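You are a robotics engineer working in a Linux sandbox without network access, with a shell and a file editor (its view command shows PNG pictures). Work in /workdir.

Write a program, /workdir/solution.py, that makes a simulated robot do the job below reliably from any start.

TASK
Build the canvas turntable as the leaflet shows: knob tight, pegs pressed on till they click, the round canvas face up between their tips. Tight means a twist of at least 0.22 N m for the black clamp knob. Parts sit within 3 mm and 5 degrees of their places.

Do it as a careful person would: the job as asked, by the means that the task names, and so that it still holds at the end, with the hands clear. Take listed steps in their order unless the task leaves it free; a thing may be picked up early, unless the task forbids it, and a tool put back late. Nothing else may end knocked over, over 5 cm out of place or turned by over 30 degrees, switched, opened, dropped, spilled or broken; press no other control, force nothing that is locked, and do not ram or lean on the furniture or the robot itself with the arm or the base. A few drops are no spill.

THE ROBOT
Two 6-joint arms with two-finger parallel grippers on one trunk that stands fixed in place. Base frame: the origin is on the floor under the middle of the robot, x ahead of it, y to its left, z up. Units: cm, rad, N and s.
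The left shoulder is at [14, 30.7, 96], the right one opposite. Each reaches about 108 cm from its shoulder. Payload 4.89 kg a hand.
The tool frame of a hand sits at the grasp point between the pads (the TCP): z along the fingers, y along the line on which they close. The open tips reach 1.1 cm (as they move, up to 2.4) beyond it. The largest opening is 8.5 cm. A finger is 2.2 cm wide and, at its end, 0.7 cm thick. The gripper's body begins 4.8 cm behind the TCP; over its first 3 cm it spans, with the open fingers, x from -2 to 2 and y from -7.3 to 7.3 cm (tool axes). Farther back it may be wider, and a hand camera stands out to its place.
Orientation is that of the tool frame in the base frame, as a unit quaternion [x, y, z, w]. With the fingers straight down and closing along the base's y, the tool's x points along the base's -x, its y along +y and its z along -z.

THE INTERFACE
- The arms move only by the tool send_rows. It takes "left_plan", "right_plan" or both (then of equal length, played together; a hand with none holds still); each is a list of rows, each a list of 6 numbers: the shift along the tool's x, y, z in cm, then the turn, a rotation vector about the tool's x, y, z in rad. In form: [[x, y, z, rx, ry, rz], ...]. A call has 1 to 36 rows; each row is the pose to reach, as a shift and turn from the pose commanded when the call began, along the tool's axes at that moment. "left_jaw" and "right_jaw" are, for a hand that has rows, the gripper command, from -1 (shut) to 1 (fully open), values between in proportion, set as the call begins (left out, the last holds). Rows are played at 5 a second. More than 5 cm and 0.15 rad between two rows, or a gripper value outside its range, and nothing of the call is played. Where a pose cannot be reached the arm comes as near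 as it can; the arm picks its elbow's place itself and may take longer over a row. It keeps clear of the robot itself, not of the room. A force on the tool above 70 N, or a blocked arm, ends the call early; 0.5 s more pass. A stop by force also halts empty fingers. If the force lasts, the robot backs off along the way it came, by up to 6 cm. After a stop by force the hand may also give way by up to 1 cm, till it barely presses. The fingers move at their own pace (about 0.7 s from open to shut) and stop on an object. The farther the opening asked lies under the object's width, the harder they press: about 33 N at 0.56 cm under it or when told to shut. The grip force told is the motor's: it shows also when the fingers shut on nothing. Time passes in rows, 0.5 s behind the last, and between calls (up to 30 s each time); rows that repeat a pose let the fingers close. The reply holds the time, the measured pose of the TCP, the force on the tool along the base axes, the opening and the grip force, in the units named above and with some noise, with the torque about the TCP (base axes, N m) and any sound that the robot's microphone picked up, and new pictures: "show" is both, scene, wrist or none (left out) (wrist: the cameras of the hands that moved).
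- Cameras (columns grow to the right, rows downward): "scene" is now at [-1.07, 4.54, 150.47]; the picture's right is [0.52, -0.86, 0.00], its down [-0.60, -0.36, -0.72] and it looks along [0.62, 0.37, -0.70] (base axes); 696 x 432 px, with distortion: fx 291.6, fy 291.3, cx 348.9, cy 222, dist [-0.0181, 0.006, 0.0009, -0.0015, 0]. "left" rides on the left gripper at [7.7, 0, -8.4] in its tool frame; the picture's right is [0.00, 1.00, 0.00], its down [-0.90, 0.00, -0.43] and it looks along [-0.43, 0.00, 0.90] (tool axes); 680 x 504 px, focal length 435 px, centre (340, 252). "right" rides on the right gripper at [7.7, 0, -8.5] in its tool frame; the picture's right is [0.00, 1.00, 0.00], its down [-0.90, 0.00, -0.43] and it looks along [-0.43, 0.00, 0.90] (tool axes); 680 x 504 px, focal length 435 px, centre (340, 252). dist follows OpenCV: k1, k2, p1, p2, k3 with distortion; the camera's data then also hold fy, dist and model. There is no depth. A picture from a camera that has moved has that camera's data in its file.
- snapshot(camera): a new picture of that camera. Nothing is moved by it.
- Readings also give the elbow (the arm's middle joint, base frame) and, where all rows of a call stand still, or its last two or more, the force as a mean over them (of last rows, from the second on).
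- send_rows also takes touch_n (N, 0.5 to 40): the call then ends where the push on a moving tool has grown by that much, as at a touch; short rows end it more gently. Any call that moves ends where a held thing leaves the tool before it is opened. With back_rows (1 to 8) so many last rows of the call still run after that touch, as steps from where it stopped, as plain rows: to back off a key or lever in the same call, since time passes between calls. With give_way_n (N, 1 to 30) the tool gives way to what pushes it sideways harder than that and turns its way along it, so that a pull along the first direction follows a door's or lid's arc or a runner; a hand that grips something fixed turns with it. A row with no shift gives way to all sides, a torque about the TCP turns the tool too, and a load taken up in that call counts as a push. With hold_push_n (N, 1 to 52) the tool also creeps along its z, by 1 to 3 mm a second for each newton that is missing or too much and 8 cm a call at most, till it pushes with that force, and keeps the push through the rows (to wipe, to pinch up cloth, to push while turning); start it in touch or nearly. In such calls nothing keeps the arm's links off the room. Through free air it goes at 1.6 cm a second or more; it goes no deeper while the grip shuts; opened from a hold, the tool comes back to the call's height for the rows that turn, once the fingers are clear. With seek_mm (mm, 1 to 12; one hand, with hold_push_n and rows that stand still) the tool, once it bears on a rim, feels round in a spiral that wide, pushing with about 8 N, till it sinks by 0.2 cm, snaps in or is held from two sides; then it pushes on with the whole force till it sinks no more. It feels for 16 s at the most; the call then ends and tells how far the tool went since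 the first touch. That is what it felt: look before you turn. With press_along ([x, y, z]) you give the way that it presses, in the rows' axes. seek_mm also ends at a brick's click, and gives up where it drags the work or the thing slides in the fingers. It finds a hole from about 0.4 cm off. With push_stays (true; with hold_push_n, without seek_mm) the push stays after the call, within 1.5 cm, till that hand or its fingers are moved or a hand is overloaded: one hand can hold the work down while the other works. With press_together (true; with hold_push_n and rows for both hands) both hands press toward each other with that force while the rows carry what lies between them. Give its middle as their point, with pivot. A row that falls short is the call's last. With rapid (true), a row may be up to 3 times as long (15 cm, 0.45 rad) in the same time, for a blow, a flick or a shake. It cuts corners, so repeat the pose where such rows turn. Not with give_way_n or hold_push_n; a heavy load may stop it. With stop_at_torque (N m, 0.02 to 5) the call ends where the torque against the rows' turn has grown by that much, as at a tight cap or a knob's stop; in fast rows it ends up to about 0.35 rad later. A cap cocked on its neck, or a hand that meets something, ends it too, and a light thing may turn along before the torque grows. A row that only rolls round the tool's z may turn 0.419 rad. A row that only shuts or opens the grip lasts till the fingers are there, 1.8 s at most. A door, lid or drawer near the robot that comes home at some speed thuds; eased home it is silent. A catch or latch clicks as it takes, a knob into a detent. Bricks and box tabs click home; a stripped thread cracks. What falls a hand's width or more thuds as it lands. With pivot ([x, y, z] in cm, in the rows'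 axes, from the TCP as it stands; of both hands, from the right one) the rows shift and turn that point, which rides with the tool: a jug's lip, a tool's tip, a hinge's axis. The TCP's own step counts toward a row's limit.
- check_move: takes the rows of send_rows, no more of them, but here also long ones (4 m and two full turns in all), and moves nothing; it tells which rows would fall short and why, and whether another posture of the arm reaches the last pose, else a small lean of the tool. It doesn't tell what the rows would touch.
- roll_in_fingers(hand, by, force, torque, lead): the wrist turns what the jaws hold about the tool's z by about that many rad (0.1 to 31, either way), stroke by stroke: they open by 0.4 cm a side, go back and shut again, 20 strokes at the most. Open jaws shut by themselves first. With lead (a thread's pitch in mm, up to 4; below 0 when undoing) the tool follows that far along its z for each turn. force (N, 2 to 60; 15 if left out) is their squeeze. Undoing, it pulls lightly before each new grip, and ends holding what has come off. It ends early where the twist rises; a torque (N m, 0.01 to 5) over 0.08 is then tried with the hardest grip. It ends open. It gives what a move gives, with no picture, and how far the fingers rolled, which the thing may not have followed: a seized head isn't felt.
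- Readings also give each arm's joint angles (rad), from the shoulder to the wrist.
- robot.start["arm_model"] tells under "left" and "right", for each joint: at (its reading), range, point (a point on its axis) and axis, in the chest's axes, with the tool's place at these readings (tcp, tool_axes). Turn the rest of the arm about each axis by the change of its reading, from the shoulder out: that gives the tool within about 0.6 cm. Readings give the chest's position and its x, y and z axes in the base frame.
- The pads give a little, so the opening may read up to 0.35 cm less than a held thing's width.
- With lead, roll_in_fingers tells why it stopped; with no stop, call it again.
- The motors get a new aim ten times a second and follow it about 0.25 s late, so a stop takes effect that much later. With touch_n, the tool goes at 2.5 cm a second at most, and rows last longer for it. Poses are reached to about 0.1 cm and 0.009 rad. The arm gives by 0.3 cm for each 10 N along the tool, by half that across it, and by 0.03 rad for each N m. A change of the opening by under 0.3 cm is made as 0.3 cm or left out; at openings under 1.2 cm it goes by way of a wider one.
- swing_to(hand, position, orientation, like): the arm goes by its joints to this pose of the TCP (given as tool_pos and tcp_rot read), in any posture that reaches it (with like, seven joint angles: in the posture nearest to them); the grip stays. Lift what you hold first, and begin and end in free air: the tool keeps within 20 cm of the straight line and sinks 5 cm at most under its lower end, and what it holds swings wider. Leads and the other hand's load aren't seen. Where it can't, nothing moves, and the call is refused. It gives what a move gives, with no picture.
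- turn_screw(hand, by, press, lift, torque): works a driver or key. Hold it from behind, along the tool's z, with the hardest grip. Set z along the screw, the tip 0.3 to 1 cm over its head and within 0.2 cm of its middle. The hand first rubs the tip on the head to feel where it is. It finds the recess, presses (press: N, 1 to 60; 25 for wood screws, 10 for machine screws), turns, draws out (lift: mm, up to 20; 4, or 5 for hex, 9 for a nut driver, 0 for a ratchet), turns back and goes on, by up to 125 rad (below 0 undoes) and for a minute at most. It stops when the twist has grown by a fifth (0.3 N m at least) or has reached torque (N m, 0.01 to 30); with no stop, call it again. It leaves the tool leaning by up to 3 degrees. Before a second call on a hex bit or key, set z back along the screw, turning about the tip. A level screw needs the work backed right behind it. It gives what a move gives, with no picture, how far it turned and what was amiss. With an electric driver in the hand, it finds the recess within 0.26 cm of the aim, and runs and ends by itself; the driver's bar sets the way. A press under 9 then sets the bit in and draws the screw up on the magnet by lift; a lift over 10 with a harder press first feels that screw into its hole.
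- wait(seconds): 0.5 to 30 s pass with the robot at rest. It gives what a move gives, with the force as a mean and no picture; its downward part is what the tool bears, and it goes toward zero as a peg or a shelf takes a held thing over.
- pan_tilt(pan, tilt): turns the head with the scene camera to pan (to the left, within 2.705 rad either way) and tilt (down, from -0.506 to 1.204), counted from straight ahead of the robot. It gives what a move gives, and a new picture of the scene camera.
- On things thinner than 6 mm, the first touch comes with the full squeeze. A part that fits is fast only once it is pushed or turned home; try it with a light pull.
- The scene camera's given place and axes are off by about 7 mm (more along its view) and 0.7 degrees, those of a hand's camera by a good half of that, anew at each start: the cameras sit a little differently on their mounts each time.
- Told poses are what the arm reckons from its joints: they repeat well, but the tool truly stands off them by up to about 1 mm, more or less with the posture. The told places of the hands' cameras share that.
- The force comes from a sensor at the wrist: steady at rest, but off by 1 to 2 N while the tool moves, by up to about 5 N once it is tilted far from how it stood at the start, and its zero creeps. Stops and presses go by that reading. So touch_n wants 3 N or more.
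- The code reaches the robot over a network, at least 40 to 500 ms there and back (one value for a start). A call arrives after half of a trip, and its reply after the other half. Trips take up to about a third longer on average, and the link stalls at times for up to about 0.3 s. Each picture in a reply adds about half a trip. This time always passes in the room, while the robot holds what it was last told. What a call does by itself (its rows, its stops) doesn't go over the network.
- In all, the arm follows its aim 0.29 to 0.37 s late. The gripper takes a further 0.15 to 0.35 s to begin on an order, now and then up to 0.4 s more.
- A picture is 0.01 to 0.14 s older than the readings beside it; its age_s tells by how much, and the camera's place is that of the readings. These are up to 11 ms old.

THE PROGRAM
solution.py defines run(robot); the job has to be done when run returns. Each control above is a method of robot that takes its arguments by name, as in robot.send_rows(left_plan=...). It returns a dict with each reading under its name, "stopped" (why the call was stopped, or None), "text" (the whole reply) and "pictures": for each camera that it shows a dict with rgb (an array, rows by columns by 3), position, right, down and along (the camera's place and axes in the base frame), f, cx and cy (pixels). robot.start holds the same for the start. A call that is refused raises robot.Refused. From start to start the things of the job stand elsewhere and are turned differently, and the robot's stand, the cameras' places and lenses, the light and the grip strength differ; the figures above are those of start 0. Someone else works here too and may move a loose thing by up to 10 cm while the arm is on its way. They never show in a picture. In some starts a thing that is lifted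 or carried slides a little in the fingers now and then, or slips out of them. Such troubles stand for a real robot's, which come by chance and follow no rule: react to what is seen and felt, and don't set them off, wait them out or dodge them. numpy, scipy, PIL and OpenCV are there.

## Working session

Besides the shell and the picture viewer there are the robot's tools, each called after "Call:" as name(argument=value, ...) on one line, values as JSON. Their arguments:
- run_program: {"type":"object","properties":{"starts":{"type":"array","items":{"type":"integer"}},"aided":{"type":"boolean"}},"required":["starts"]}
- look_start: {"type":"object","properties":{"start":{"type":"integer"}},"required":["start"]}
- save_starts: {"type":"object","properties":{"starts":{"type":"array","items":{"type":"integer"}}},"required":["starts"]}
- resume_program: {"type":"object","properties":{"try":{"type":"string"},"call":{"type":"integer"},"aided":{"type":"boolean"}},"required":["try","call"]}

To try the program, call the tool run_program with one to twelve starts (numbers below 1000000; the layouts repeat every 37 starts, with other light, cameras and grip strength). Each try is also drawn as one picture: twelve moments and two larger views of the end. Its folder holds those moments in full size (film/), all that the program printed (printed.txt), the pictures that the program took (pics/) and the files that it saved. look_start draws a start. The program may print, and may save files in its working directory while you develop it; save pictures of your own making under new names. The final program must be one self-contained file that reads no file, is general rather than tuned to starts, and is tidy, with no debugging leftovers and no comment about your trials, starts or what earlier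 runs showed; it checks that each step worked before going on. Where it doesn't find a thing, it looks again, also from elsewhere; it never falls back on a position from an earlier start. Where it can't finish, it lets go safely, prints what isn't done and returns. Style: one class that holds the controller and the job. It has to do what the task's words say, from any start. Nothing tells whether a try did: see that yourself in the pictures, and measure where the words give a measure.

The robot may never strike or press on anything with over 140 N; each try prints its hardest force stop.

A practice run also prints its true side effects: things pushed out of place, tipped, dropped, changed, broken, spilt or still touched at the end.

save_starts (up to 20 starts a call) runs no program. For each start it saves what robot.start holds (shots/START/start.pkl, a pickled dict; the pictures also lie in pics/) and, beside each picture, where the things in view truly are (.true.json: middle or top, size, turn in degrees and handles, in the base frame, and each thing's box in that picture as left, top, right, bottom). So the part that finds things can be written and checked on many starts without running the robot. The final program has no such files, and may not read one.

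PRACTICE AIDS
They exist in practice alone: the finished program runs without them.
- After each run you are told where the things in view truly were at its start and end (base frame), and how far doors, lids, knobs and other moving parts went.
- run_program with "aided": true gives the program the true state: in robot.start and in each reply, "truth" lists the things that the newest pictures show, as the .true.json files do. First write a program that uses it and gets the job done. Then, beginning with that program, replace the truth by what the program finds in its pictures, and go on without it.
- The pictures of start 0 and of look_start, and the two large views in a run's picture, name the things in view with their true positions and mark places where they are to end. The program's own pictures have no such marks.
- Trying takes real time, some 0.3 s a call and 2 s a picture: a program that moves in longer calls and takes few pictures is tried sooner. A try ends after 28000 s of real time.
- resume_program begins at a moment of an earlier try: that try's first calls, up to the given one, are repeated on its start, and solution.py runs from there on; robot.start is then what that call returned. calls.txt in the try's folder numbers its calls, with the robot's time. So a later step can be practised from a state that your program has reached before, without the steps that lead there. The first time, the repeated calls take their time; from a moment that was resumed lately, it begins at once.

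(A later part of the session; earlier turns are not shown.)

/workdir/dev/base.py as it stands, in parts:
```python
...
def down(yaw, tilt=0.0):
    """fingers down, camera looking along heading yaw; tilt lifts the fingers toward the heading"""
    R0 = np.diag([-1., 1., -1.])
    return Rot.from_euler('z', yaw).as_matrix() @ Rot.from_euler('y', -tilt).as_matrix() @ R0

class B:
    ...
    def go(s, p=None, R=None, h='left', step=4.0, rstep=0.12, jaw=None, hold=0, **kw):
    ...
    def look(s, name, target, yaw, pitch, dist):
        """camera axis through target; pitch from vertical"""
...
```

View /workdir/v.png

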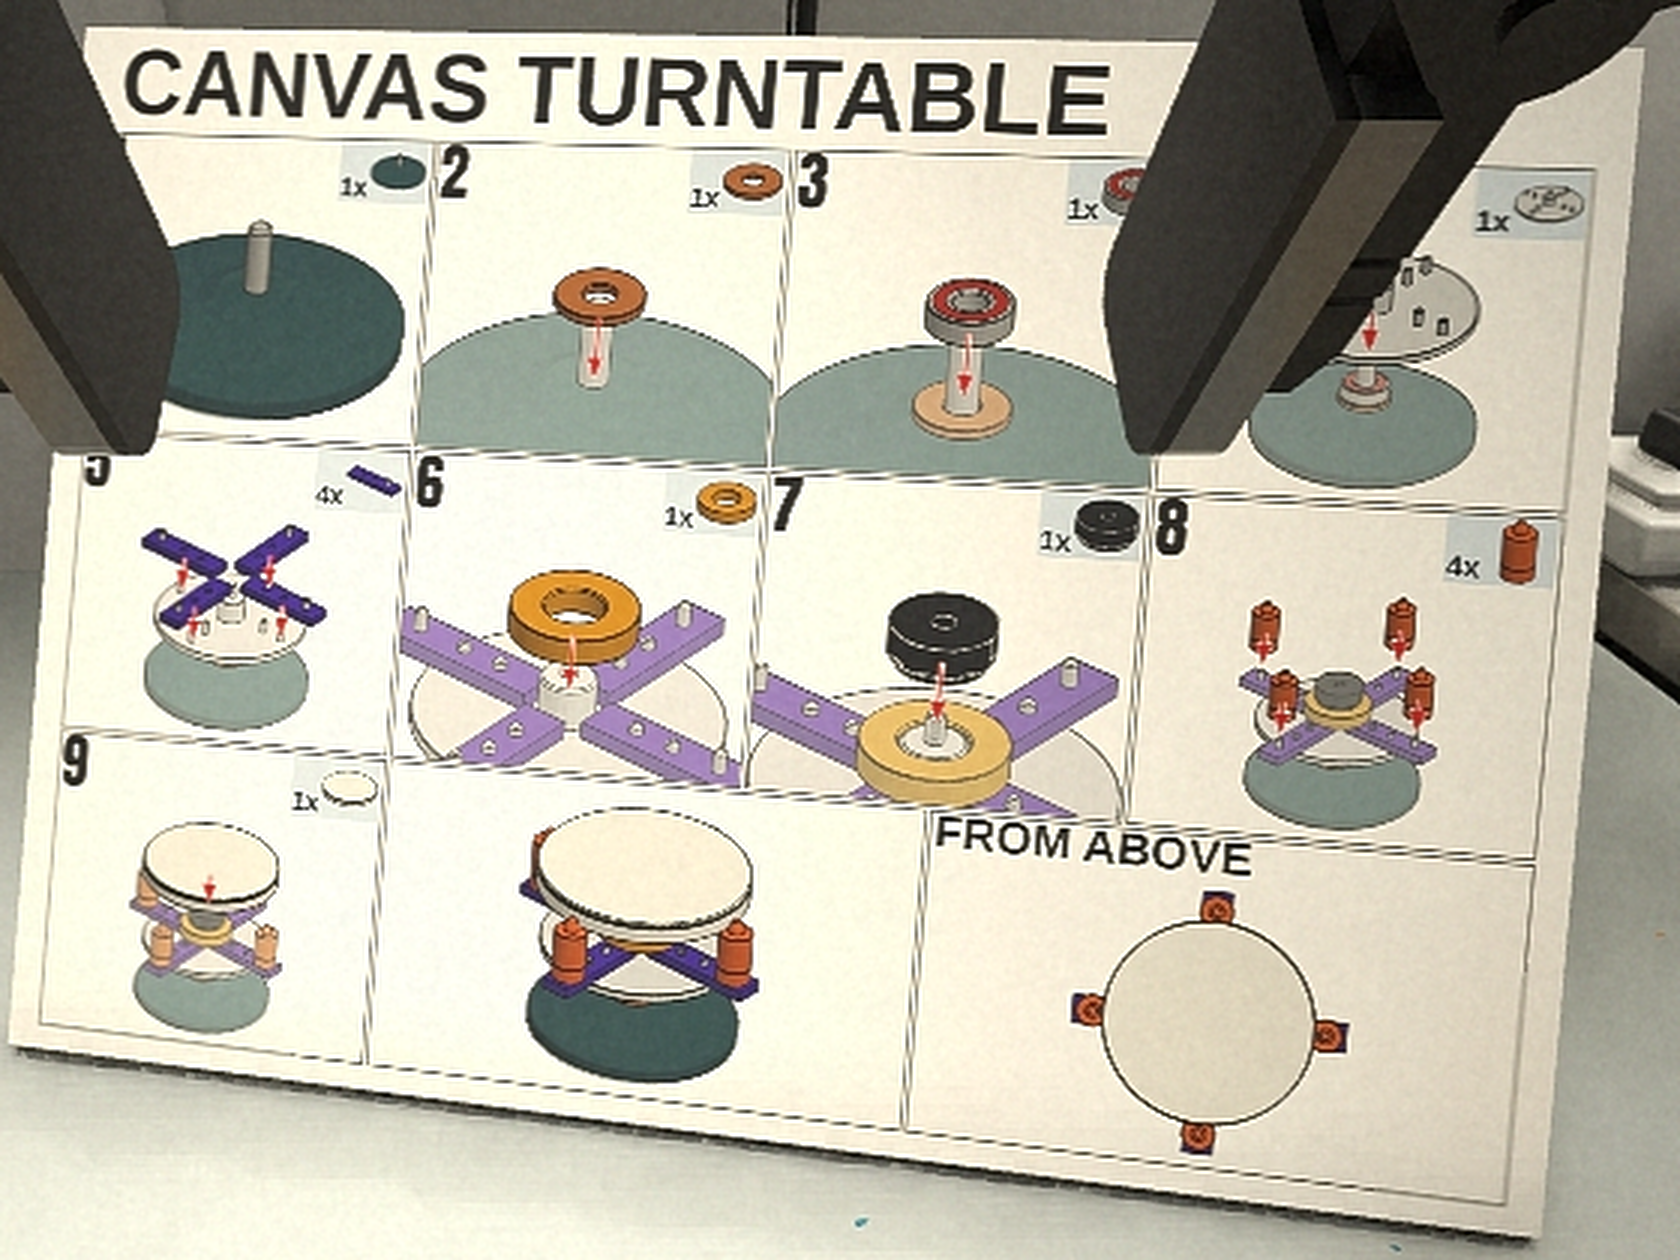

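View /workdir/v2.png

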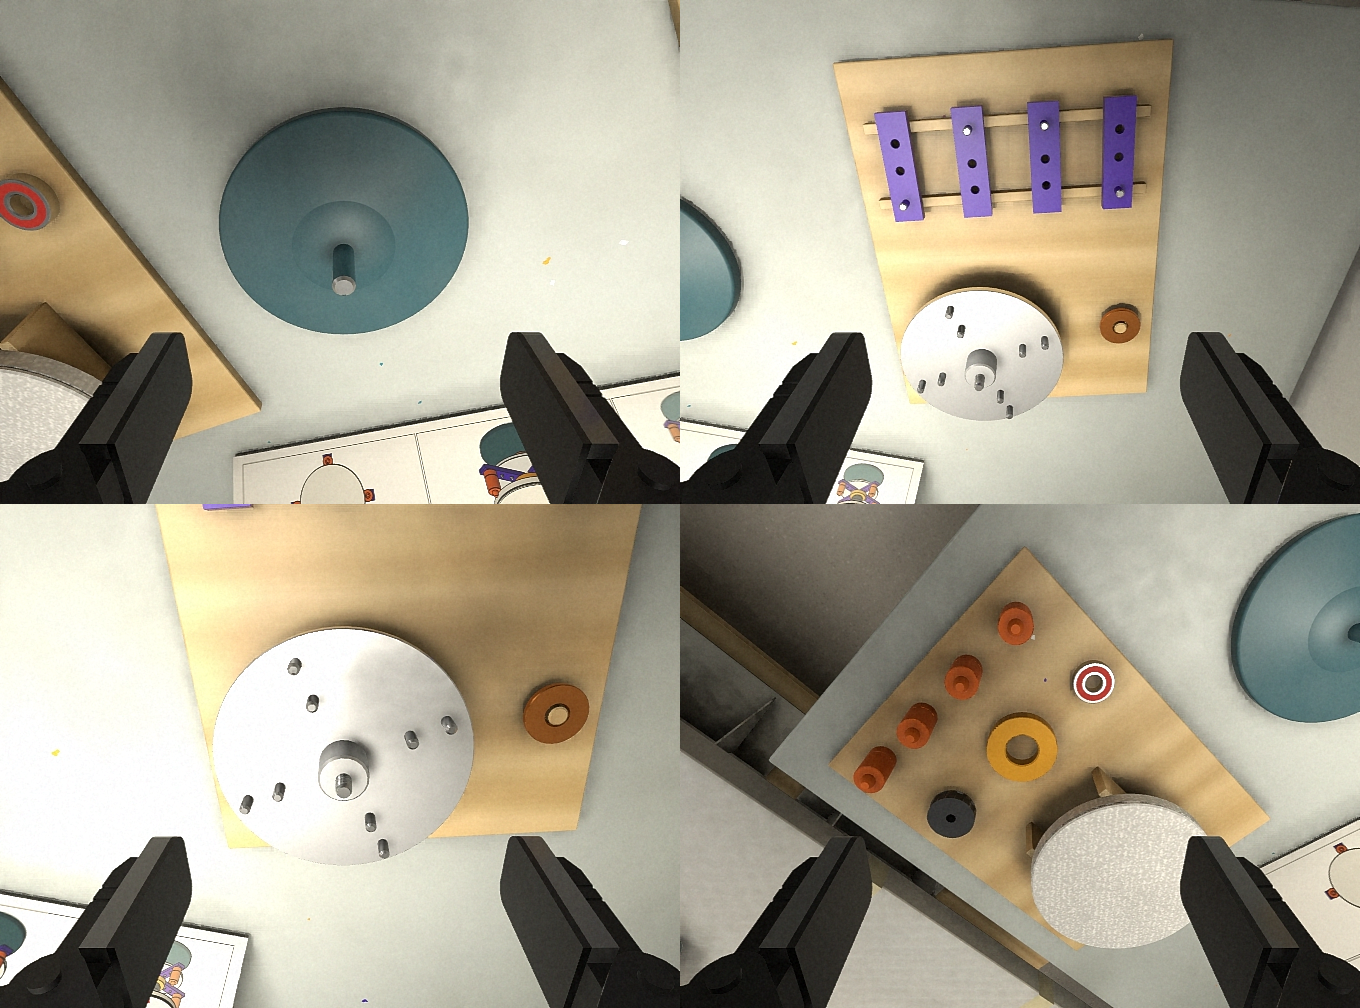

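```bash
cd /workdir; cat > dev/e2.py <<'E'
def run(robot):
    b = B(robot); r = np.radians
    b.go([45,55,108], down(r(30)))
    for yw in (50, 140, -40, -120):
        b.look(f'cal{yw}', [38,64,76], r(yw), r(25.5), 26)
    b.go([45,55,100], down(r(30)))
    b.look('armtop', [40.9,61.8,76.6], r(54), r(5), 16)
    b.look('armside', [45.3,58.6,76.6], r(144), r(55), 17)
    b.go([45,62,100], down(r(60)))
    b.look('washer', [40.9,81.1,76], r(80), r(25), 17)
    b.look('washerside', [40.9,81.1,76], r(80), r(60), 18)
    b.go([42,70,100], down(r(60)))
    b.look('plat', [51.4,74.6,79], r(54), r(25), 20)
    b.go([50,60,100], down(r(100)))
    b.look('platside', [51.4,74.6,79], r(100), r(72), 21)
    b.go([55,50,100], down(r(0)))
    b.look('footside', [68.9,50.5,77.5], r(0), r(72), 21)
    b.go([60,40,100], down(r(-30)))
    b.look('pegside', [68.2,26.6,77], r(-20), r(70), 18)
    b.go([65,35,100], down(r(-30)))
    b.look('bear', [72.8,32.5,75.5], r(-30), r(20), 16)
    b.go([72,30,95], down(r(-30)))
    b.look('knob', [82,23,76], r(-30), r(25), 19)
    b.go([72,40,100], down(r(-30)))
    b.look('canvside', [88.4,35.3,79], r(-35), r(75), 24)
    b.go([72,40,100], down(r(-30)))
    b.look('canv', [88.4,35.3,79], r(-10), r(35), 27)
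E
cat dev/base.py dev/e2.py > solution.py
```

```text
(no output)
```

Call:
run_program(starts=[0], aided=true)

```text
start 0: the program ran to its end; ended at 92 s after 43 calls; force stops 0; side effects: none; picture: runs/005_start0/film.png
truly, at the start (base frame, cm): turntable foot middle [68.9, 50.5, 77.2], turned -70.0 degrees; bronze thrust washer middle [40.9, 81.1, 75.9], turned -36.0 degrees; ball bearing middle [72.8, 32.5, 75.4], turned -45.0 degrees; aluminium platter middle [51.4, 74.6, 78.7], turned -16.0 degrees; purple turntable arm middle [32.2, 68.3, 76.6], turned 54.0 degrees; purple turntable arm middle [36.6, 65.0, 76.6], turned -126.0 degrees; purple turntable arm middle [40.9, 61.8, 76.6], turned -126.0 degrees; purple turntable arm middle [45.3, 58.6, 76.6], turned 54.0 degrees; yellow clamp ring middle [78.4, 27.0, 75.5], turned -45.0 degrees; round blank canvas middle [88.4, 35.3, 79.7], turned -45.0 degrees; black clamp knob middle [84.5, 20.8, 75.8], turned -45.0 degrees; orange canvas peg middle [68.2, 26.6, 77.2], turned -45.0 degrees; orange canvas peg middle [72.0, 22.8, 77.2], turned -45.0 degrees; orange canvas peg middle [75.8, 18.9, 77.2], turned -45.0 degrees; orange canvas peg middle [79.6, 15.1, 77.2], turned -45.0 degrees; arm board middle [43.8, 70.3, 75.4], turned -36.0 degrees
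truly, at the end (base frame, cm): turntable foot middle [68.9, 50.5, 77.2], turned -70.0 degrees; bronze thrust washer middle [40.9, 81.1, 75.9], turned -36.0 degrees; ball bearing middle [72.8, 32.5, 75.4], turned -45.0 degrees; aluminium platter middle [51.4, 74.6, 78.7], turned -16.0 degrees; purple turntable arm middle [32.2, 68.3, 76.6], turned 54.0 degrees; purple turntable arm middle [36.6, 65.0, 76.6], turned -126.0 degrees; yellow clamp ring middle [78.4, 27.0, 75.5], turned -45.0 degrees; round blank canvas middle [88.4, 35.3, 79.7], turned -45.0 degrees; black clamp knob middle [84.5, 20.8, 75.8], turned -45.0 degrees; orange canvas peg middle [68.2, 26.6, 77.2], turned -45.0 degrees; orange canvas peg middle [72.0, 22.8, 77.2], turned -45.0 degrees; orange canvas peg middle [75.8, 18.9, 77.2], turned -45.0 degrees; orange canvas peg middle [79.6, 15.1, 77.2], turned -45.0 degrees; canvas board middle [83.1, 30.0, 76.4], turned -45.0 degrees; turntable leaflet middle [88.4, 71.7, 87.3], turned -54.0 degrees; clean stir stick middle [117.7, 31.3, 83.9], turned -145.0 degrees
cal50 [35.8 61.3 91.1] [35.78, 61.33, 91.04] [-0.962, -0.222, 0.0, 2.395, 2.169, 1.573, -0.087]
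cal140 [40.7 61.8 91.1] [40.69, 61.79, 91.06] [-0.862, -0.096, 0.0, 2.293, 2.194, 1.569, 1.583]
cal-40 [35.3 66.2 91.1] [35.34, 66.29, 91.04] [-1.052, -0.147, 0.0, 2.337, 2.187, 1.569, -1.751]
cal-120 [39.7 67.  91.1] [39.75, 67.11, 91.02] [-0.963, -0.04, 0.0, 2.244, 2.206, 1.573, -3.056]
armtop [42.6 64.1 82. ] [42.53, 64.13, 81.93] [-0.88, 0.3, 0.0, 2.084, 2.026, 1.545, 0.063]
armside [47.8 56.8 82.8] [47.8, 56.79, 82.78] [-0.41, 0.351, 0.0, 2.065, 2.136, 2.011, 2.166]
washer [41.  81.5 82.9] [40.92, 81.54, 82.96] [-1.105, 0.349, 0.0, 2.042, 2.381, 1.569, 0.291]
washerside [40.1 76.7 82.4] [40.12, 76.71, 82.43] [-0.946, 0.412, 0.0, 2.464, 3.43, 1.822, 0.375]
plat [50.9 73.9 88.7] [50.84, 73.93, 88.68] [-0.866, 0.295, 0.0, 1.927, 2.213, 1.567, 0.077]
platside [52.9 66.2 85.3] [52.86, 66.2, 85.29] [-0.407, 0.48, 0.0, 2.15, 2.869, 2.356, 1.239]
footside [60.3 50.5 83.8] [60.28, 50.52, 83.79] [-0.592, 0.534, 0.0, 2.452, 3.705, 1.155, -0.431]
pegside [63.  28.5 82.6] [62.95, 28.55, 82.52] [-0.141, 0.583, 0.0, 2.339, 3.639, 1.237, -0.363]
bear [74.  31.8 81.4] [73.92, 31.86, 81.38] [-0.03, 0.698, 0.0, 1.477, 2.094, 1.623, -0.552]
knob [81.6 23.2 84.7] [81.61, 23.26, 84.66] [0.072, 0.824, 0.0, 1.166, 1.979, 1.576, -0.452]
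canvside [78.7 42.1 85.6] [78.66, 42.12, 85.6] [-0.414, 0.686, 0.0, 1.873, 3.103, 0.864, -0.824]
canv [82.  36.4 94.1] [81.93, 36.48, 94.08] [-0.12, 0.616, 0.0, 1.33, 2.103, 1.52, -0.293]
```

```bash
cd /workdir; cat > dev/mont.py <<'E'
import sys,pickle,cv2,numpy as np
def mont(ims,cols=2):
    h=max(i.shape[0] for i in ims); w=max(i.shape[1] for i in ims)
    ims=[cv2.copyMakeBorder(i,0,h-i.shape[0],0,w-i.shape[1],cv2.BORDER_CONSTANT) for i in ims]
    while len(ims)%cols: ims.append(np.zeros_like(ims[0]))
    return np.vstack([np.hstack(ims[i:i+cols]) for i in range(0,len(ims),cols)])
if __name__=='__main__':
    L=pickle.load(open(sys.argv[1]+'/log.pkl','rb'))
    ims=[]
    for n in sys.argv[3:]:
        for e in L:
            if e['name']==n:
                im=np.ascontiguousarray(e['pic']['rgb'][::-1,::-1,::-1])
                cv2.putText(im,n,(5,495),0,0.6,(0,255,0),1); ims.append(im)
    cv2.imwrite(sys.argv[2],mont(ims))
E
python3 dev/mont.py runs/005_start0 v.png armtop armside washer washerside plat platside; python3 dev/mont.py runs/005_start0 v2.png footside pegside bear knob canvside canv
```

```text
(no output)
```

View /workdir/v.png

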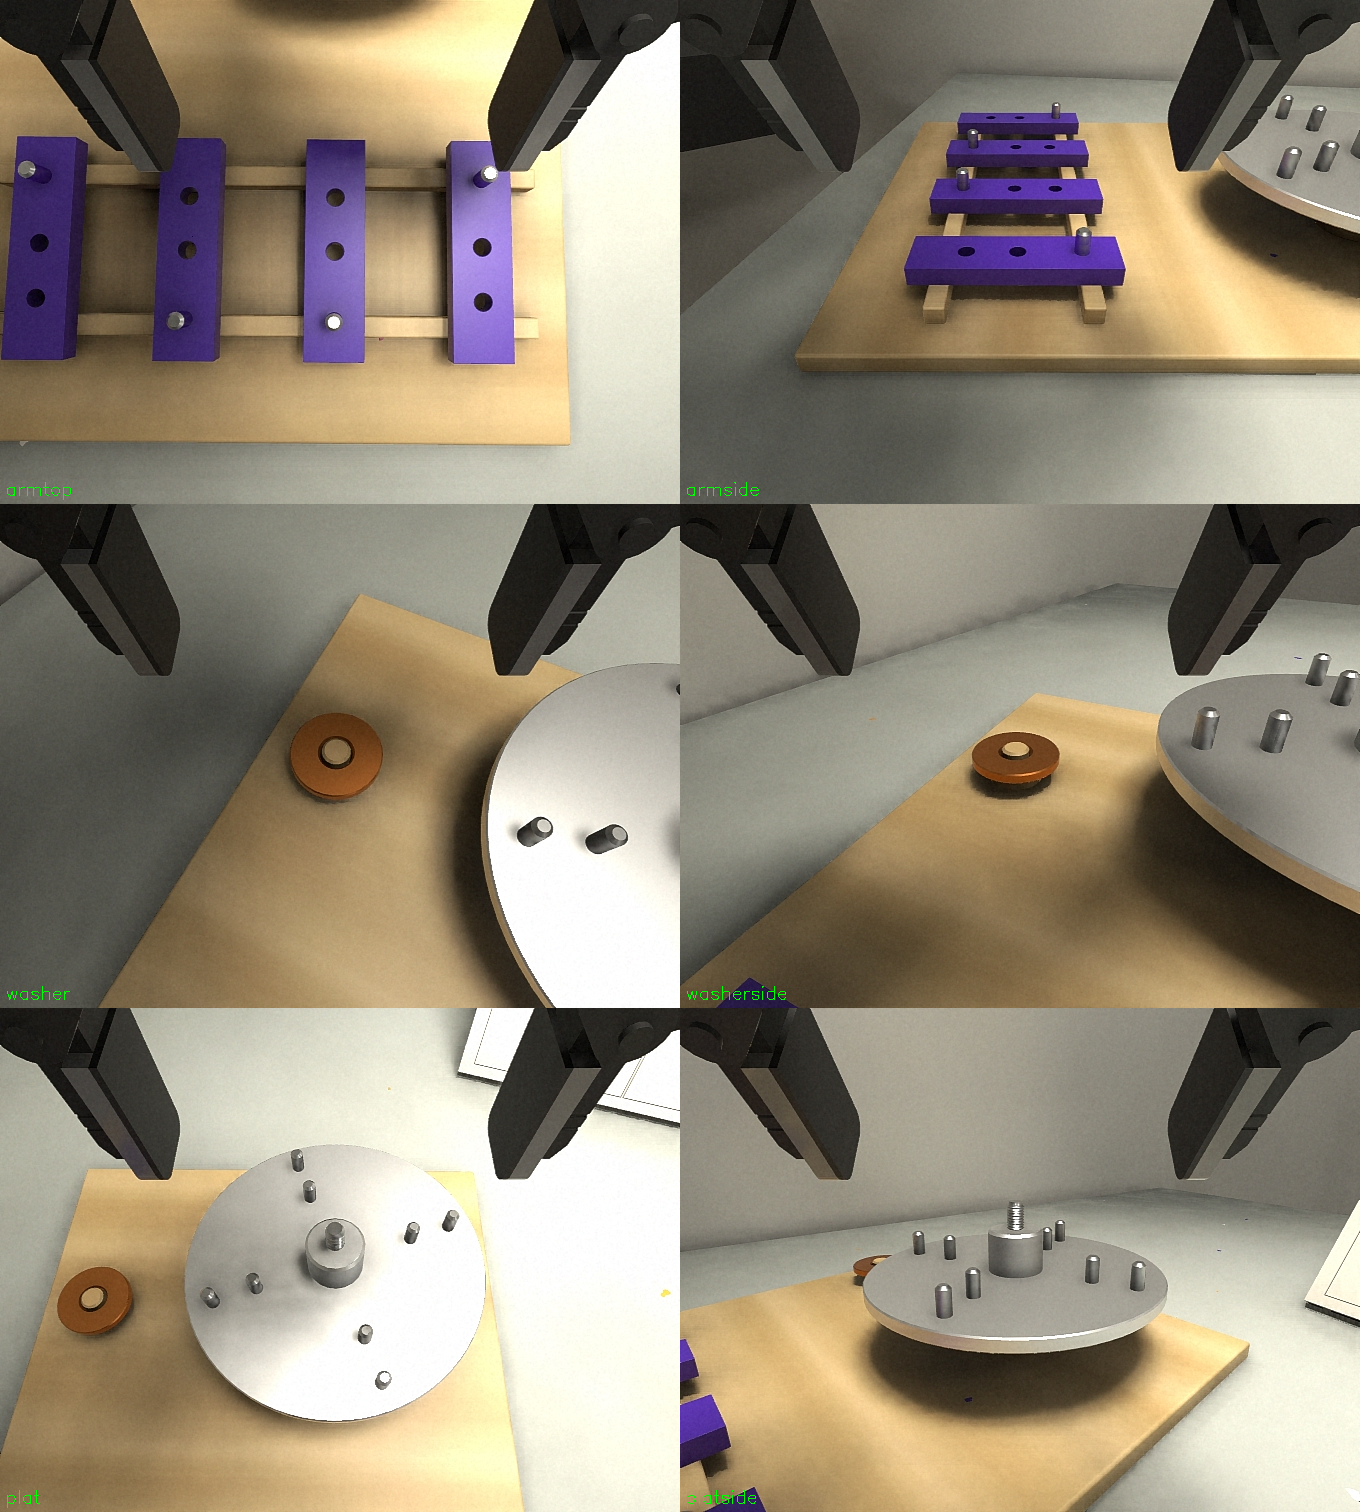

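View /workdir/v2.png

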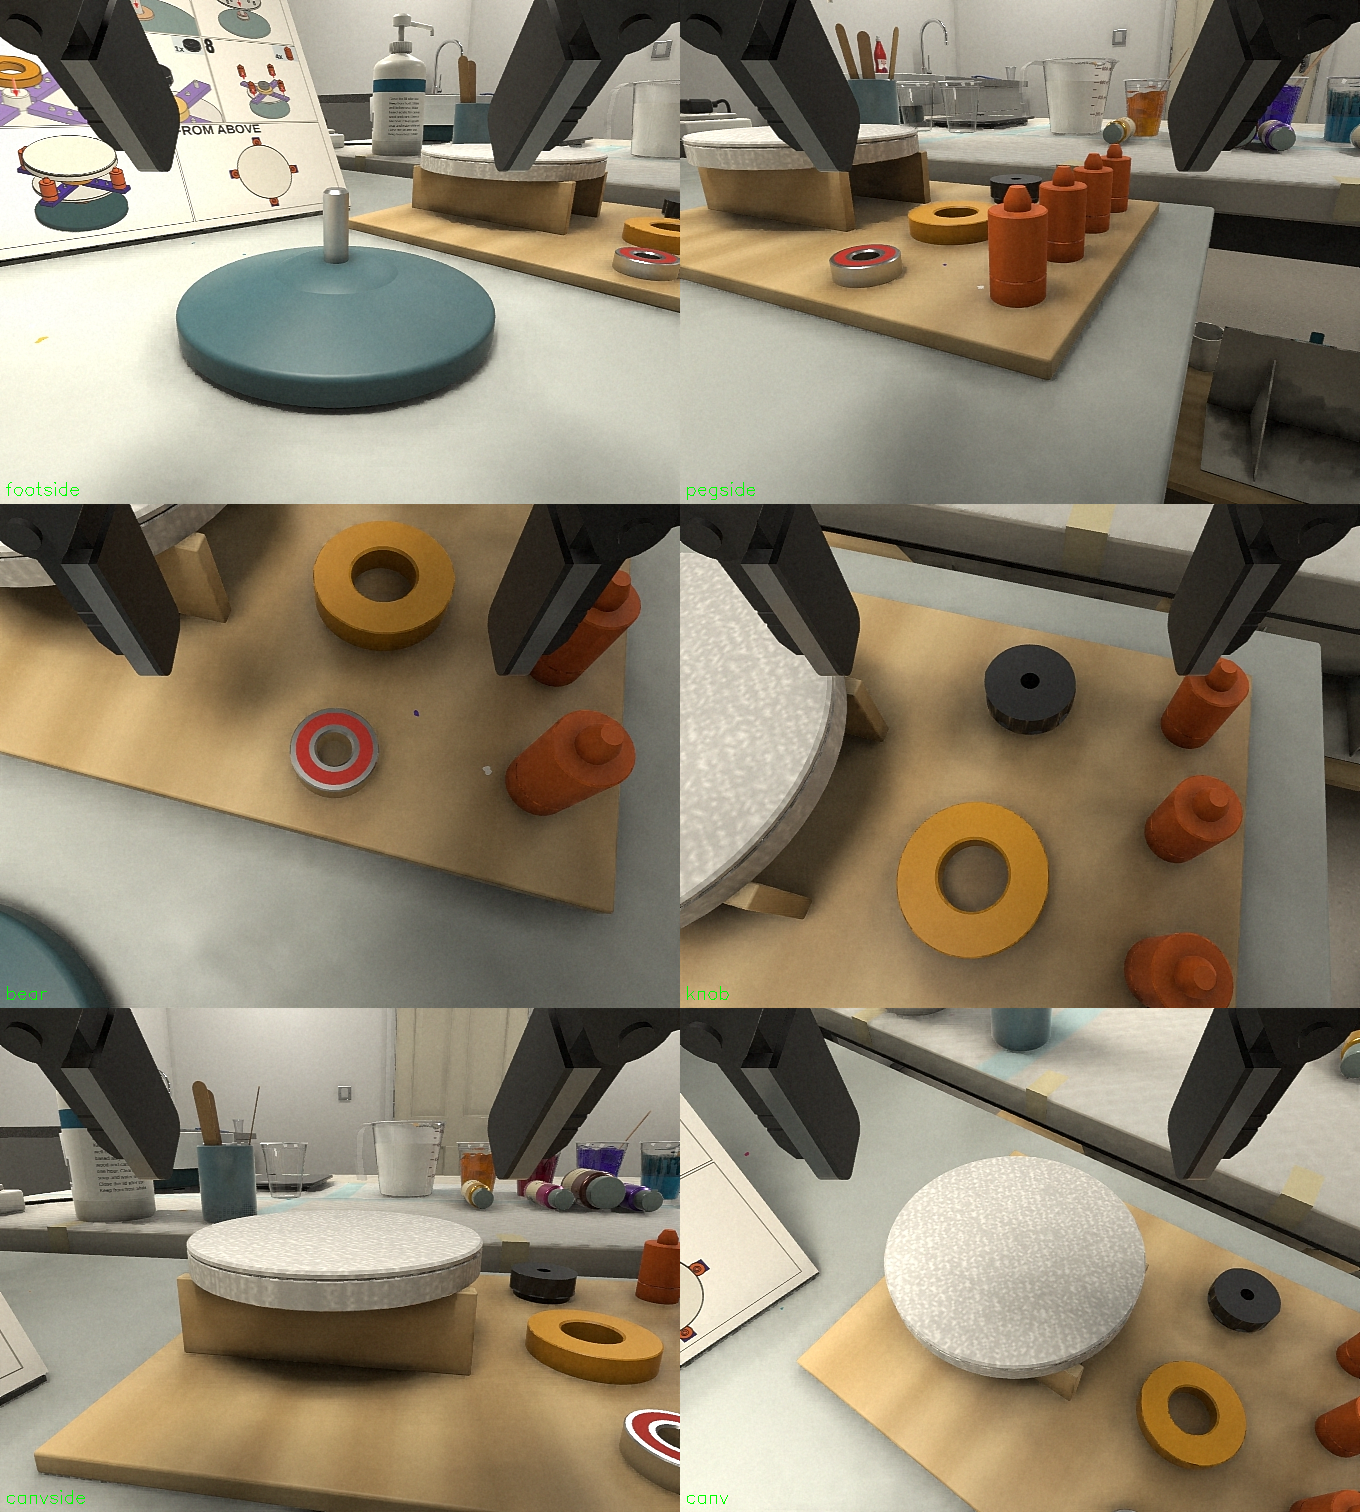

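```bash
cd /workdir; python3 -c "
import cv2,numpy as np,pickle
from scipy.spatial.transform import Rotation as Rot
np.set_printoptions(precision=3,suppress=True,linewidth=200)
ims=[]
for s in range(0,37,2):
    d=pickle.load(open(f'shots/{s}/start.pkl','rb'))
    p=d['pictures']['left']; R=Rot.from_quat(d['left_tcp_rot']).as_matrix()
    C=np.c_[p['right'],p['down'],p['along']]
    print(s,R.T@(p['position']-d['left_tool_pos']),(R.T@C).T.ravel(),p['f'],p['cx'],p['cy'],p['rgb'].shape,p.get('dist'),d['left_opening'],d['chest position'])
    if len(ims)<12: ims.append(cv2.resize(p['rgb'][...,::-1],None,fx=.5,fy=.5,interpolation=cv2.INTER_AREA))
import sys; sys.path.insert(0,'dev')
from mont import mont
cv2.imwrite('v.png',mont(ims,4))
"
```

```text
0 [ 7.74 -0.12 -8.32] [ 0.002  1.    -0.001 -0.902  0.001 -0.431 -0.431  0.002  0.902] 435.4 340.0 252.0 (504, 680, 3) None 8.51 [0.01, 0.0, 95.98]
2 [ 7.79  -0.096 -8.34 ] [ 0.     1.    -0.    -0.903  0.    -0.43  -0.43   0.     0.903] 435.4 340.0 252.0 (504, 680, 3) None 8.51 [0.01, 0.0, 96.0]
4 [ 7.59 -0.11 -8.35] [ 0.001  1.     0.001 -0.902  0.001 -0.431 -0.431 -0.001  0.902] 435.4 340.0 252.0 (504, 680, 3) None 8.51 [-0.0, 0.0, 96.01]
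6 [ 7.75  -0.137 -8.33 ] [ 0.001  1.     0.    -0.903  0.001 -0.429 -0.429  0.     0.903] 435.4 340.0 252.0 (504, 680, 3) None 8.5 [-0.01, -0.01, 96.0]
8 [ 7.54   0.037 -8.32 ] [ 0.     1.    -0.001 -0.902 -0.    -0.432 -0.432  0.001  0.902] 435.4 340.0 252.0 (504, 680, 3) None 8.53 [-0.01, -0.0, 95.99]
10 [ 7.54   0.008 -8.32 ] [ 0.     1.    -0.    -0.903  0.    -0.43  -0.43   0.     0.903] 435.4 340.0 252.0 (504, 680, 3) None 8.5 [-0.0, -0.01, 96.02]
12 [ 7.797 -0.027 -8.364] [ 0.001  1.    -0.    -0.903  0.001 -0.431 -0.431  0.     0.903] 435.4 340.0 252.0 (504, 680, 3) None 8.53 [0.01, -0.01, 96.0]
14 [ 7.57 -0.06 -8.36] [ 0.002  1.     0.001 -0.903  0.002 -0.429 -0.429 -0.001  0.903] 435.4 340.0 252.0 (504, 680, 3) None 8.53 [-0.0, 0.0, 96.0]
16 [ 7.56  0.08 -8.35] [ 0.001  1.     0.001 -0.902  0.001 -0.431 -0.431 -0.001  0.902] 435.4 340.0 252.0 (504, 680, 3) None 8.51 [-0.01, -0.02, 96.0]
18 [ 7.81  -0.016 -8.34 ] [ 0.001  1.    -0.001 -0.903  0.001 -0.43  -0.43   0.001  0.903] 435.4 340.0 252.0 (504, 680, 3) None 8.53 [-0.0, -0.0, 96.0]
20 [ 7.747  0.089 -8.365] [ 0.001  1.     0.    -0.903  0.001 -0.43  -0.43   0.     0.903] 435.4 340.0 252.0 (504, 680, 3) None 8.52 [-0.0, -0.01, 96.0]
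22 [ 7.73  -0.173 -8.32 ] [ 0.     1.     0.    -0.902  0.    -0.432 -0.432 -0.     0.902] 435.4 340.0 252.0 (504, 680, 3) None 8.53 [0.0, -0.01, 96.01]
24 [ 7.69 -0.14 -8.33] [ 0.     1.    -0.001 -0.902 -0.    -0.431 -0.431  0.001  0.902] 435.4 340.0 252.0 (504, 680, 3) None 8.53 [0.01, 0.01, 96.01]
26 [ 7.85  0.1  -8.31] [-0.001  1.     0.    -0.902 -0.    -0.431 -0.431 -0.001  0.902] 435.4 340.0 252.0 (504, 680, 3) None 8.53 [-0.01, -0.02, 96.02]
28 [ 7.81  0.   -8.38] [-0.     1.     0.001 -0.902  0.    -0.431 -0.431 -0.001  0.902] 435.4 340.0 252.0 (504, 680, 3) None 8.53 [0.0, -0.01, 95.99]
30 [ 7.6   0.15 -8.33] [-0.001  1.    -0.001 -0.903 -0.001 -0.431 -0.431  0.     0.903] 435.4 340.0 252.0 (504, 680, 3) None 8.53 [0.0, -0.01, 96.0]
32 [ 7.71 -0.14 -8.34] [-0.002  1.    -0.001 -0.903 -0.002 -0.43  -0.43   0.     0.903] 435.4 340.0 252.0 (504, 680, 3) None 8.53 [-0.01, 0.01, 95.99]
34 [ 7.633 -0.1   -8.395] [-0.001  1.    -0.001 -0.903 -0.001 -0.429 -0.429  0.001  0.903] 435.4 340.0 252.0 (504, 680, 3) None 8.52 [0.01, -0.01, 95.99]
36 [ 7.56  0.08 -8.33] [-0.001  1.    -0.001 -0.903 -0.001 -0.43  -0.43   0.001  0.903] 435.4 340.0 252.0 (504, 680, 3) None 8.53 [-0.01, -0.0, 95.99]
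```

View /workdir/v.png

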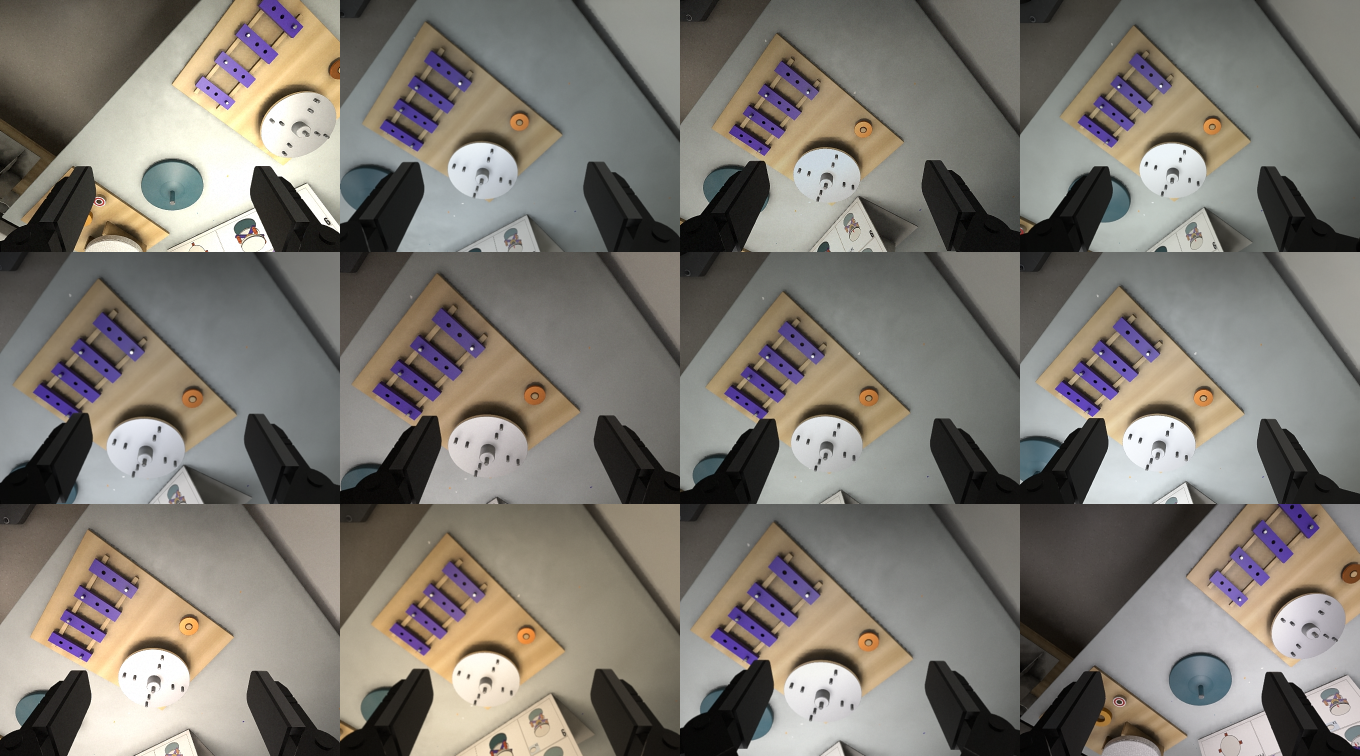

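```bash
cd /workdir; cat > dev/geo0.py <<'E'
import numpy as np, cv2, pickle
from scipy.spatial.transform import Rotation as Rot
from scipy.optimize import least_squares
np.set_printoptions(precision=3,suppress=True,linewidth=200)
L={e['name']:e for e in pickle.load(open('runs/005_start0/log.pkl','rb'))}
def pose(p,fix):
    A=np.c_[p['right'],p['down'],p['along']]
    return A@Rot.from_rotvec(fix[3:6]).as_matrix(), p['position']+A@fix[:3]
def proj(p,X,fix):
    R,o=pose(p,fix); c=(np.asarray(X)-o)@R
    return c[...,:2]/c[...,2:]*p['f']+[p['cx'],p['cy']]
def circ(c,r,n=48):
    t=np.linspace(0,2*np.pi,n,endpoint=False)
    return np.asarray(c)+r*np.c_[np.cos(t),np.sin(t),0*t]
E
cat > dev/cal0.py <<'E'
import sys; sys.path.insert(0,'dev')
from geo0 import *
from scipy.ndimage import map_coordinates as mc
arms=[(32.2,68.3,54),(36.6,65,-126),(40.9,61.8,-126),(45.3,58.6,54)]
H=np.array([[x+d*np.cos(np.radians(a)),y+d*np.sin(np.radians(a)),76.6] for x,y,a in arms for d in (0,-2)])
names=['cal50','cal140','cal-40','cal-120','armtop','armside']
obs=[]; ims=[]
for n in names:
    p=L[n]['pic']; b=p['rgb'][...,2].astype(np.float32)
    im=p['rgb'][...,::-1].copy()
    for i,h in enumerate(H):
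        uv=proj(p,h,np.zeros(6)); c=proj(p,circ(h,.35),np.zeros(6))-uv
        best=None
        g=np.mgrid[-12:13,-12:13].reshape(2,-1).T
        def sc(q,k): 
            P=q[:,None]+c*k; return mc(b,[P[...,1],P[...,0]],order=1,mode='nearest')
        s=np.minimum(sc(uv+g,1.35)-sc(uv+g,.6),40).mean(1); q=uv+g[s.argmax()]
        for it in range(3):
            ks=np.linspace(.5,1.5,41); P=q+c[:,None]*ks[:,None]
            v=mc(cv2.GaussianBlur(b,(0,0),.7),[P[...,1],P[...,0]],order=3,mode='nearest'); d=np.gradient(v,axis=1)
            k=ks[d.argmax(1)]; t=np.linspace(0,2*np.pi,48,endpoint=False)
            r=least_squares(lambda x:x[0]+x[1]*np.cos(t)+x[2]*np.sin(t)-k,[1,0,0],loss='soft_l1',f_scale=.03).x
            q=q+(c[0]-c[24])/2*r[1]+(c[12]-c[36])/2*r[2]
        if s.max()>15: obs.append((n,i,q)); cv2.circle(im,tuple(np.round(q).astype(int)),1,(0,255,0))
        print(n,i,q-uv,r[0]*.35,s.max().round())
def res(x):
    X=x[6:].reshape(-1,3)
    return np.r_[np.concatenate([proj(L[n]['pic'],X[i],x[:6])-q for n,i,q in obs]),x[:3]/.4*.3,x[3:6]/.007*.3]
o=least_squares(res,np.r_[np.zeros(6),H.ravel()],loss='soft_l1',f_scale=.4)
print(o.x[:3],np.degrees(o.x[3:6])); X=o.x[6:].reshape(-1,3); print(X, X-H, np.linalg.norm(X[::2]-X[1::2],axis=1))
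r=o.fun[:-6].reshape(-1,2)
for n in names: print(n,np.array([r[k] for k,ob in enumerate(obs) if ob[0]==n]).T)
np.save('dev/fix0.npy',o.x[:6])
E
python3 dev/cal0.py | tail -42
```

```text
armtop 2 [ 4.214 -4.735] 0.3375241235127394 40.0
armtop 3 [ 4.021 -4.663] 0.3368711843562357 40.0
armtop 4 [ 3.355 -3.715] 0.3426266590436596 40.0
armtop 5 [ 3.01  -3.775] 0.340738443691992 40.0
armtop 6 [4.83  1.181] 0.3367707740325358 40.0
armtop 7 [5.19  1.387] 0.33687916109662447 40.0
armside 0 [ 4.109 -1.682] 0.31668092605935305 40.0
armside 1 [ 4.168 -1.708] 0.31822353471679565 40.0
armside 2 [ 6.973 -1.569] 0.3182469060442475 40.0
armside 3 [ 7.036 -1.554] 0.32256595418982587 40.0
armside 4 [ 7.759 -2.426] 0.32409197110181737 40.0
armside 5 [ 7.615 -2.493] 0.32394900617793715 40.0
armside 6 [ 5.193 -2.696] 0.3296681334807683 40.0
armside 7 [ 5.162 -2.644] 0.32836701202216184 40.0
[-0.068 -0.096  0.194] [-0.066 -0.23   0.494]
[[32.273 68.253 76.375]
 [31.077 66.654 76.365]
 [36.475 64.864 76.367]
 [37.672 66.466 76.369]
 [40.796 61.634 76.363]
 [41.996 63.234 76.362]
 [45.244 58.562 76.363]
 [44.046 56.964 76.363]] [[ 0.073 -0.047 -0.225]
 [ 0.053 -0.028 -0.235]
 [-0.125 -0.136 -0.233]
 [-0.104 -0.152 -0.231]
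 [-0.104 -0.166 -0.237]
 [-0.079 -0.184 -0.238]
 [-0.056 -0.038 -0.237]
 [-0.079 -0.018 -0.237]] [1.997 2.    2.    1.997]
cal50 [[-0.067 -0.085  0.017  0.029  0.023 -0.018 -0.075 -0.094]
 [ 0.122  0.216  0.165  0.077  0.201  0.045  0.193  0.235]]
cal140 [[ 0.311  0.352  0.331  0.326  0.422  0.276  0.243  0.356]
 [-0.11  -0.093  0.062  0.056  0.084  0.064 -0.058  0.043]]
cal-40 [[-0.055 -0.14  -0.017  0.048  0.006  0.065  0.107  0.083]
 [ 0.176  0.123  0.196  0.133  0.124  0.055  0.047  0.064]]
cal-120 [[-0.187 -0.037 -0.099 -0.169 -0.131 -0.124 -0.152 -0.128]
 [-0.031 -0.037 -0.079 -0.007 -0.193 -0.171 -0.217 -0.194]]
armtop [[ 0.129  0.213  0.031 -0.059 -0.084 -0.113 -0.002 -0.005]
 [-0.022 -0.006  0.003 -0.024 -0.071 -0.075 -0.12  -0.041]]
armside [[-0.31  -0.315 -0.072 -0.2   -0.104 -0.114 -0.052 -0.019]
 [-0.235 -0.438 -0.185 -0.084 -0.057  0.038  0.024 -0.043]]
```

```bash
cd /workdir; cat > dev/prof.py <<'E'
import sys; sys.path.insert(0,'dev')
from geo0 import *
from mont import mont
fix=np.load('dev/fix0.npy')
def side(n,xy,z0,z1,w,ppc=70,dz=0.13):
    p=L[n]['pic']; R,o=pose(p,fix); d=np.array(xy)-o[:2]; d/=np.linalg.norm(d); u=np.array([d[1],-d[0],0])
    a=np.arange(-w,w,1/ppc); z=np.arange(z1,z0,-1/ppc)
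    X=np.r_[xy,-dz]+a[None,:,None]*u+z[:,None,None]*np.array([0,0,1])
    uv=proj(p,X,fix).astype(np.float32)
    im=cv2.remap(p['rgb'][...,::-1],uv[...,0],uv[...,1],cv2.INTER_CUBIC)
    ov=im.copy()
    for zz in np.arange(np.ceil(z0),z1,.5):
        y=int((z1-zz)*ppc); cv2.line(ov,(0,y),(im.shape[1],y),(0,255,0),1)
        if zz%1==0: cv2.putText(im,f'{zz:.0f}',(0,y-2),0,.45,(255,0,0))
    for aa in np.arange(-np.floor(w),w,.5):
        x=int((aa+w)*ppc); cv2.line(ov,(x,0),(x,im.shape[0]),(0,255,0) if aa else (0,0,255),1)
    return cv2.addWeighted(im,.75,ov,.25,0)
if __name__=='__main__':
    ims=[side('footside',(68.85,50.45),73.5,81,3.2),side('pegside',(68.15,26.55),74,81.5,3.2),side('platside',(51.35,74.55),75,82.5,3.2),
     side('armside',(45.25+2.55*.588,58.56+2.55*.809),74,79,3.2),side('washerside',(40.85,81.05),74,79,3.2),side('canvside',(84.45,20.75),74,79,3.2)]
    cv2.imwrite('v.png',mont(ims,3))
E
python3 dev/prof.py
```

```text
(no output)
```

View /workdir/v.png

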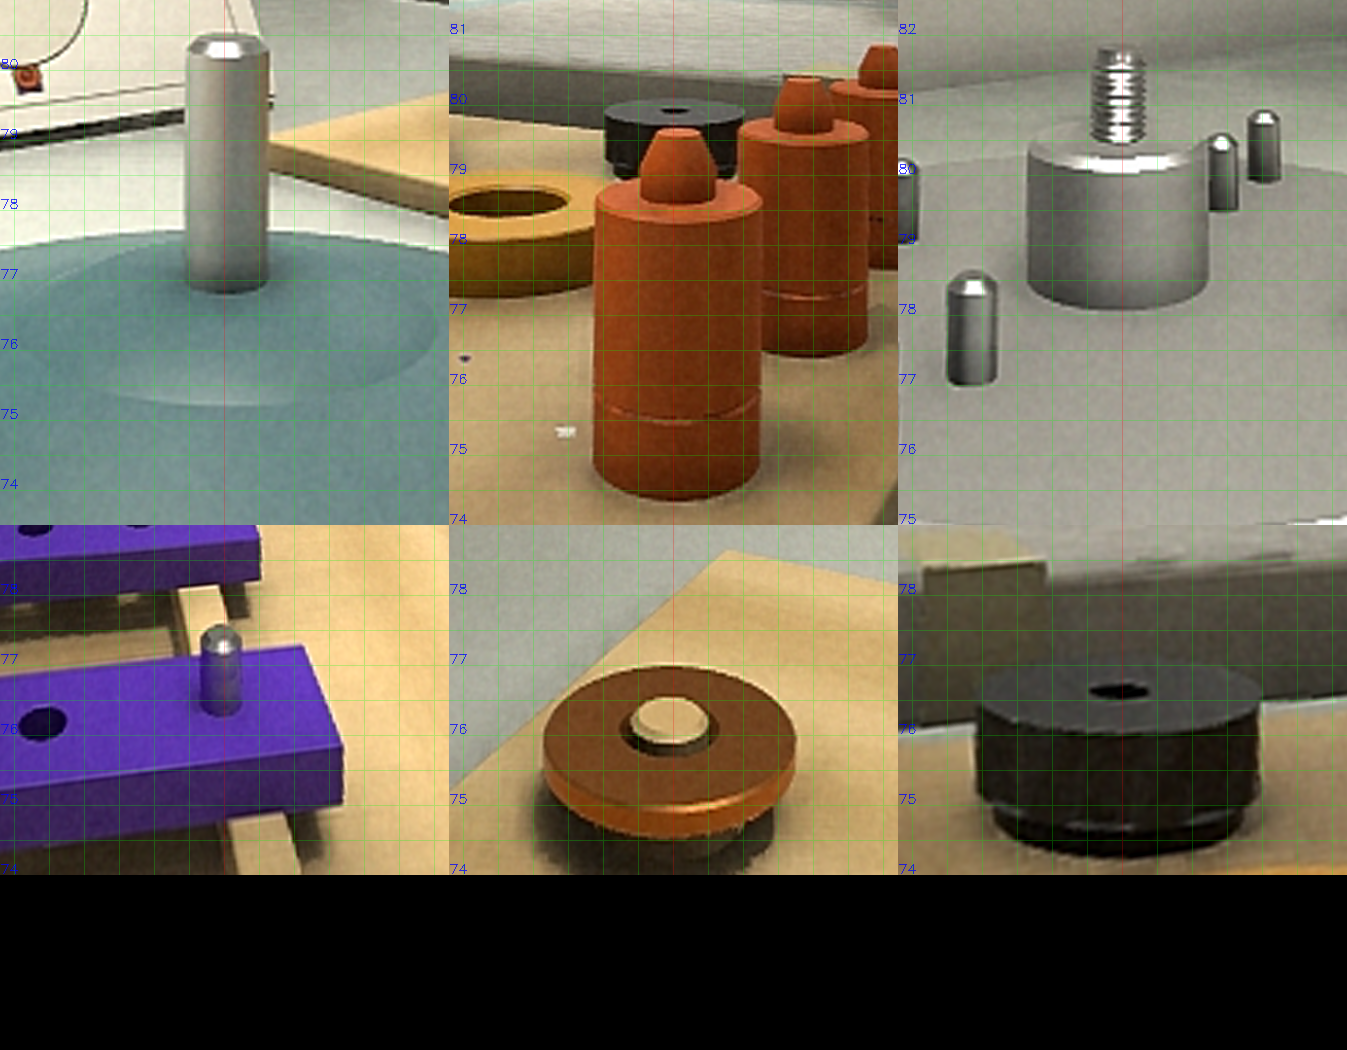

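```bash
cd /workdir; cat > dev/top.py <<'E'
import sys; sys.path.insert(0,'dev')
from geo0 import *
from mont import mont
fix=np.load('dev/fix0.npy')
def top(n,xy,z,w,yaw=0,px=440,dz=0.13,rings=(),L=L,fix=fix):
    p=L[n]['pic']; ppc=px/2/w
    a=(np.arange(px)-px/2)/ppc; c,s=np.cos(np.radians(yaw)),np.sin(np.radians(yaw))
    X=np.r_[xy,z-dz]+a[None,:,None]*np.array([c,s,0])-a[:,None,None]*np.array([-s,c,0])
    uv=proj(p,X,fix).astype(np.float32)
    im=cv2.remap(p['rgb'][...,::-1],uv[...,0],uv[...,1],cv2.INTER_CUBIC)
    ov=im.copy()
    for aa in np.arange(-np.floor(w),w,.5 if w<5 else 1):
        x=int(round(px/2+aa*ppc)); col=(0,255,0) if aa else (0,0,255)
        cv2.line(ov,(x,0),(x,px),col,1); cv2.line(ov,(0,x),(px,x),col,1)
    cv2.putText(im,f'{n} z={z}',(3,14),0,.5,(255,0,0))
    return cv2.addWeighted(im,.75,ov,.25,0)
if __name__=='__main__':
    ims=[top('plat',(51.35,74.55),78.5,7.5,-16),top('plat',(51.35,74.55),79.7,7.5,-16),top('armtop',(40.85,61.7),76.5,4.5,-126),
      top('bear',(72.75,32.45),75.9,2),top('knob',(78.35,26.95),76.1,3.2),top('knob',(84.45,20.75),76.7,2.5),
      top('washer',(40.85,81.05),76.1,2),top('canv',(88.35,35.25),80.5,9,-45),top('canv',(88.35,35.25),74.9,14,-45)]
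    cv2.imwrite('v.png',mont(ims,3))
E
python3 dev/top.py
```

```text
(no output)
```

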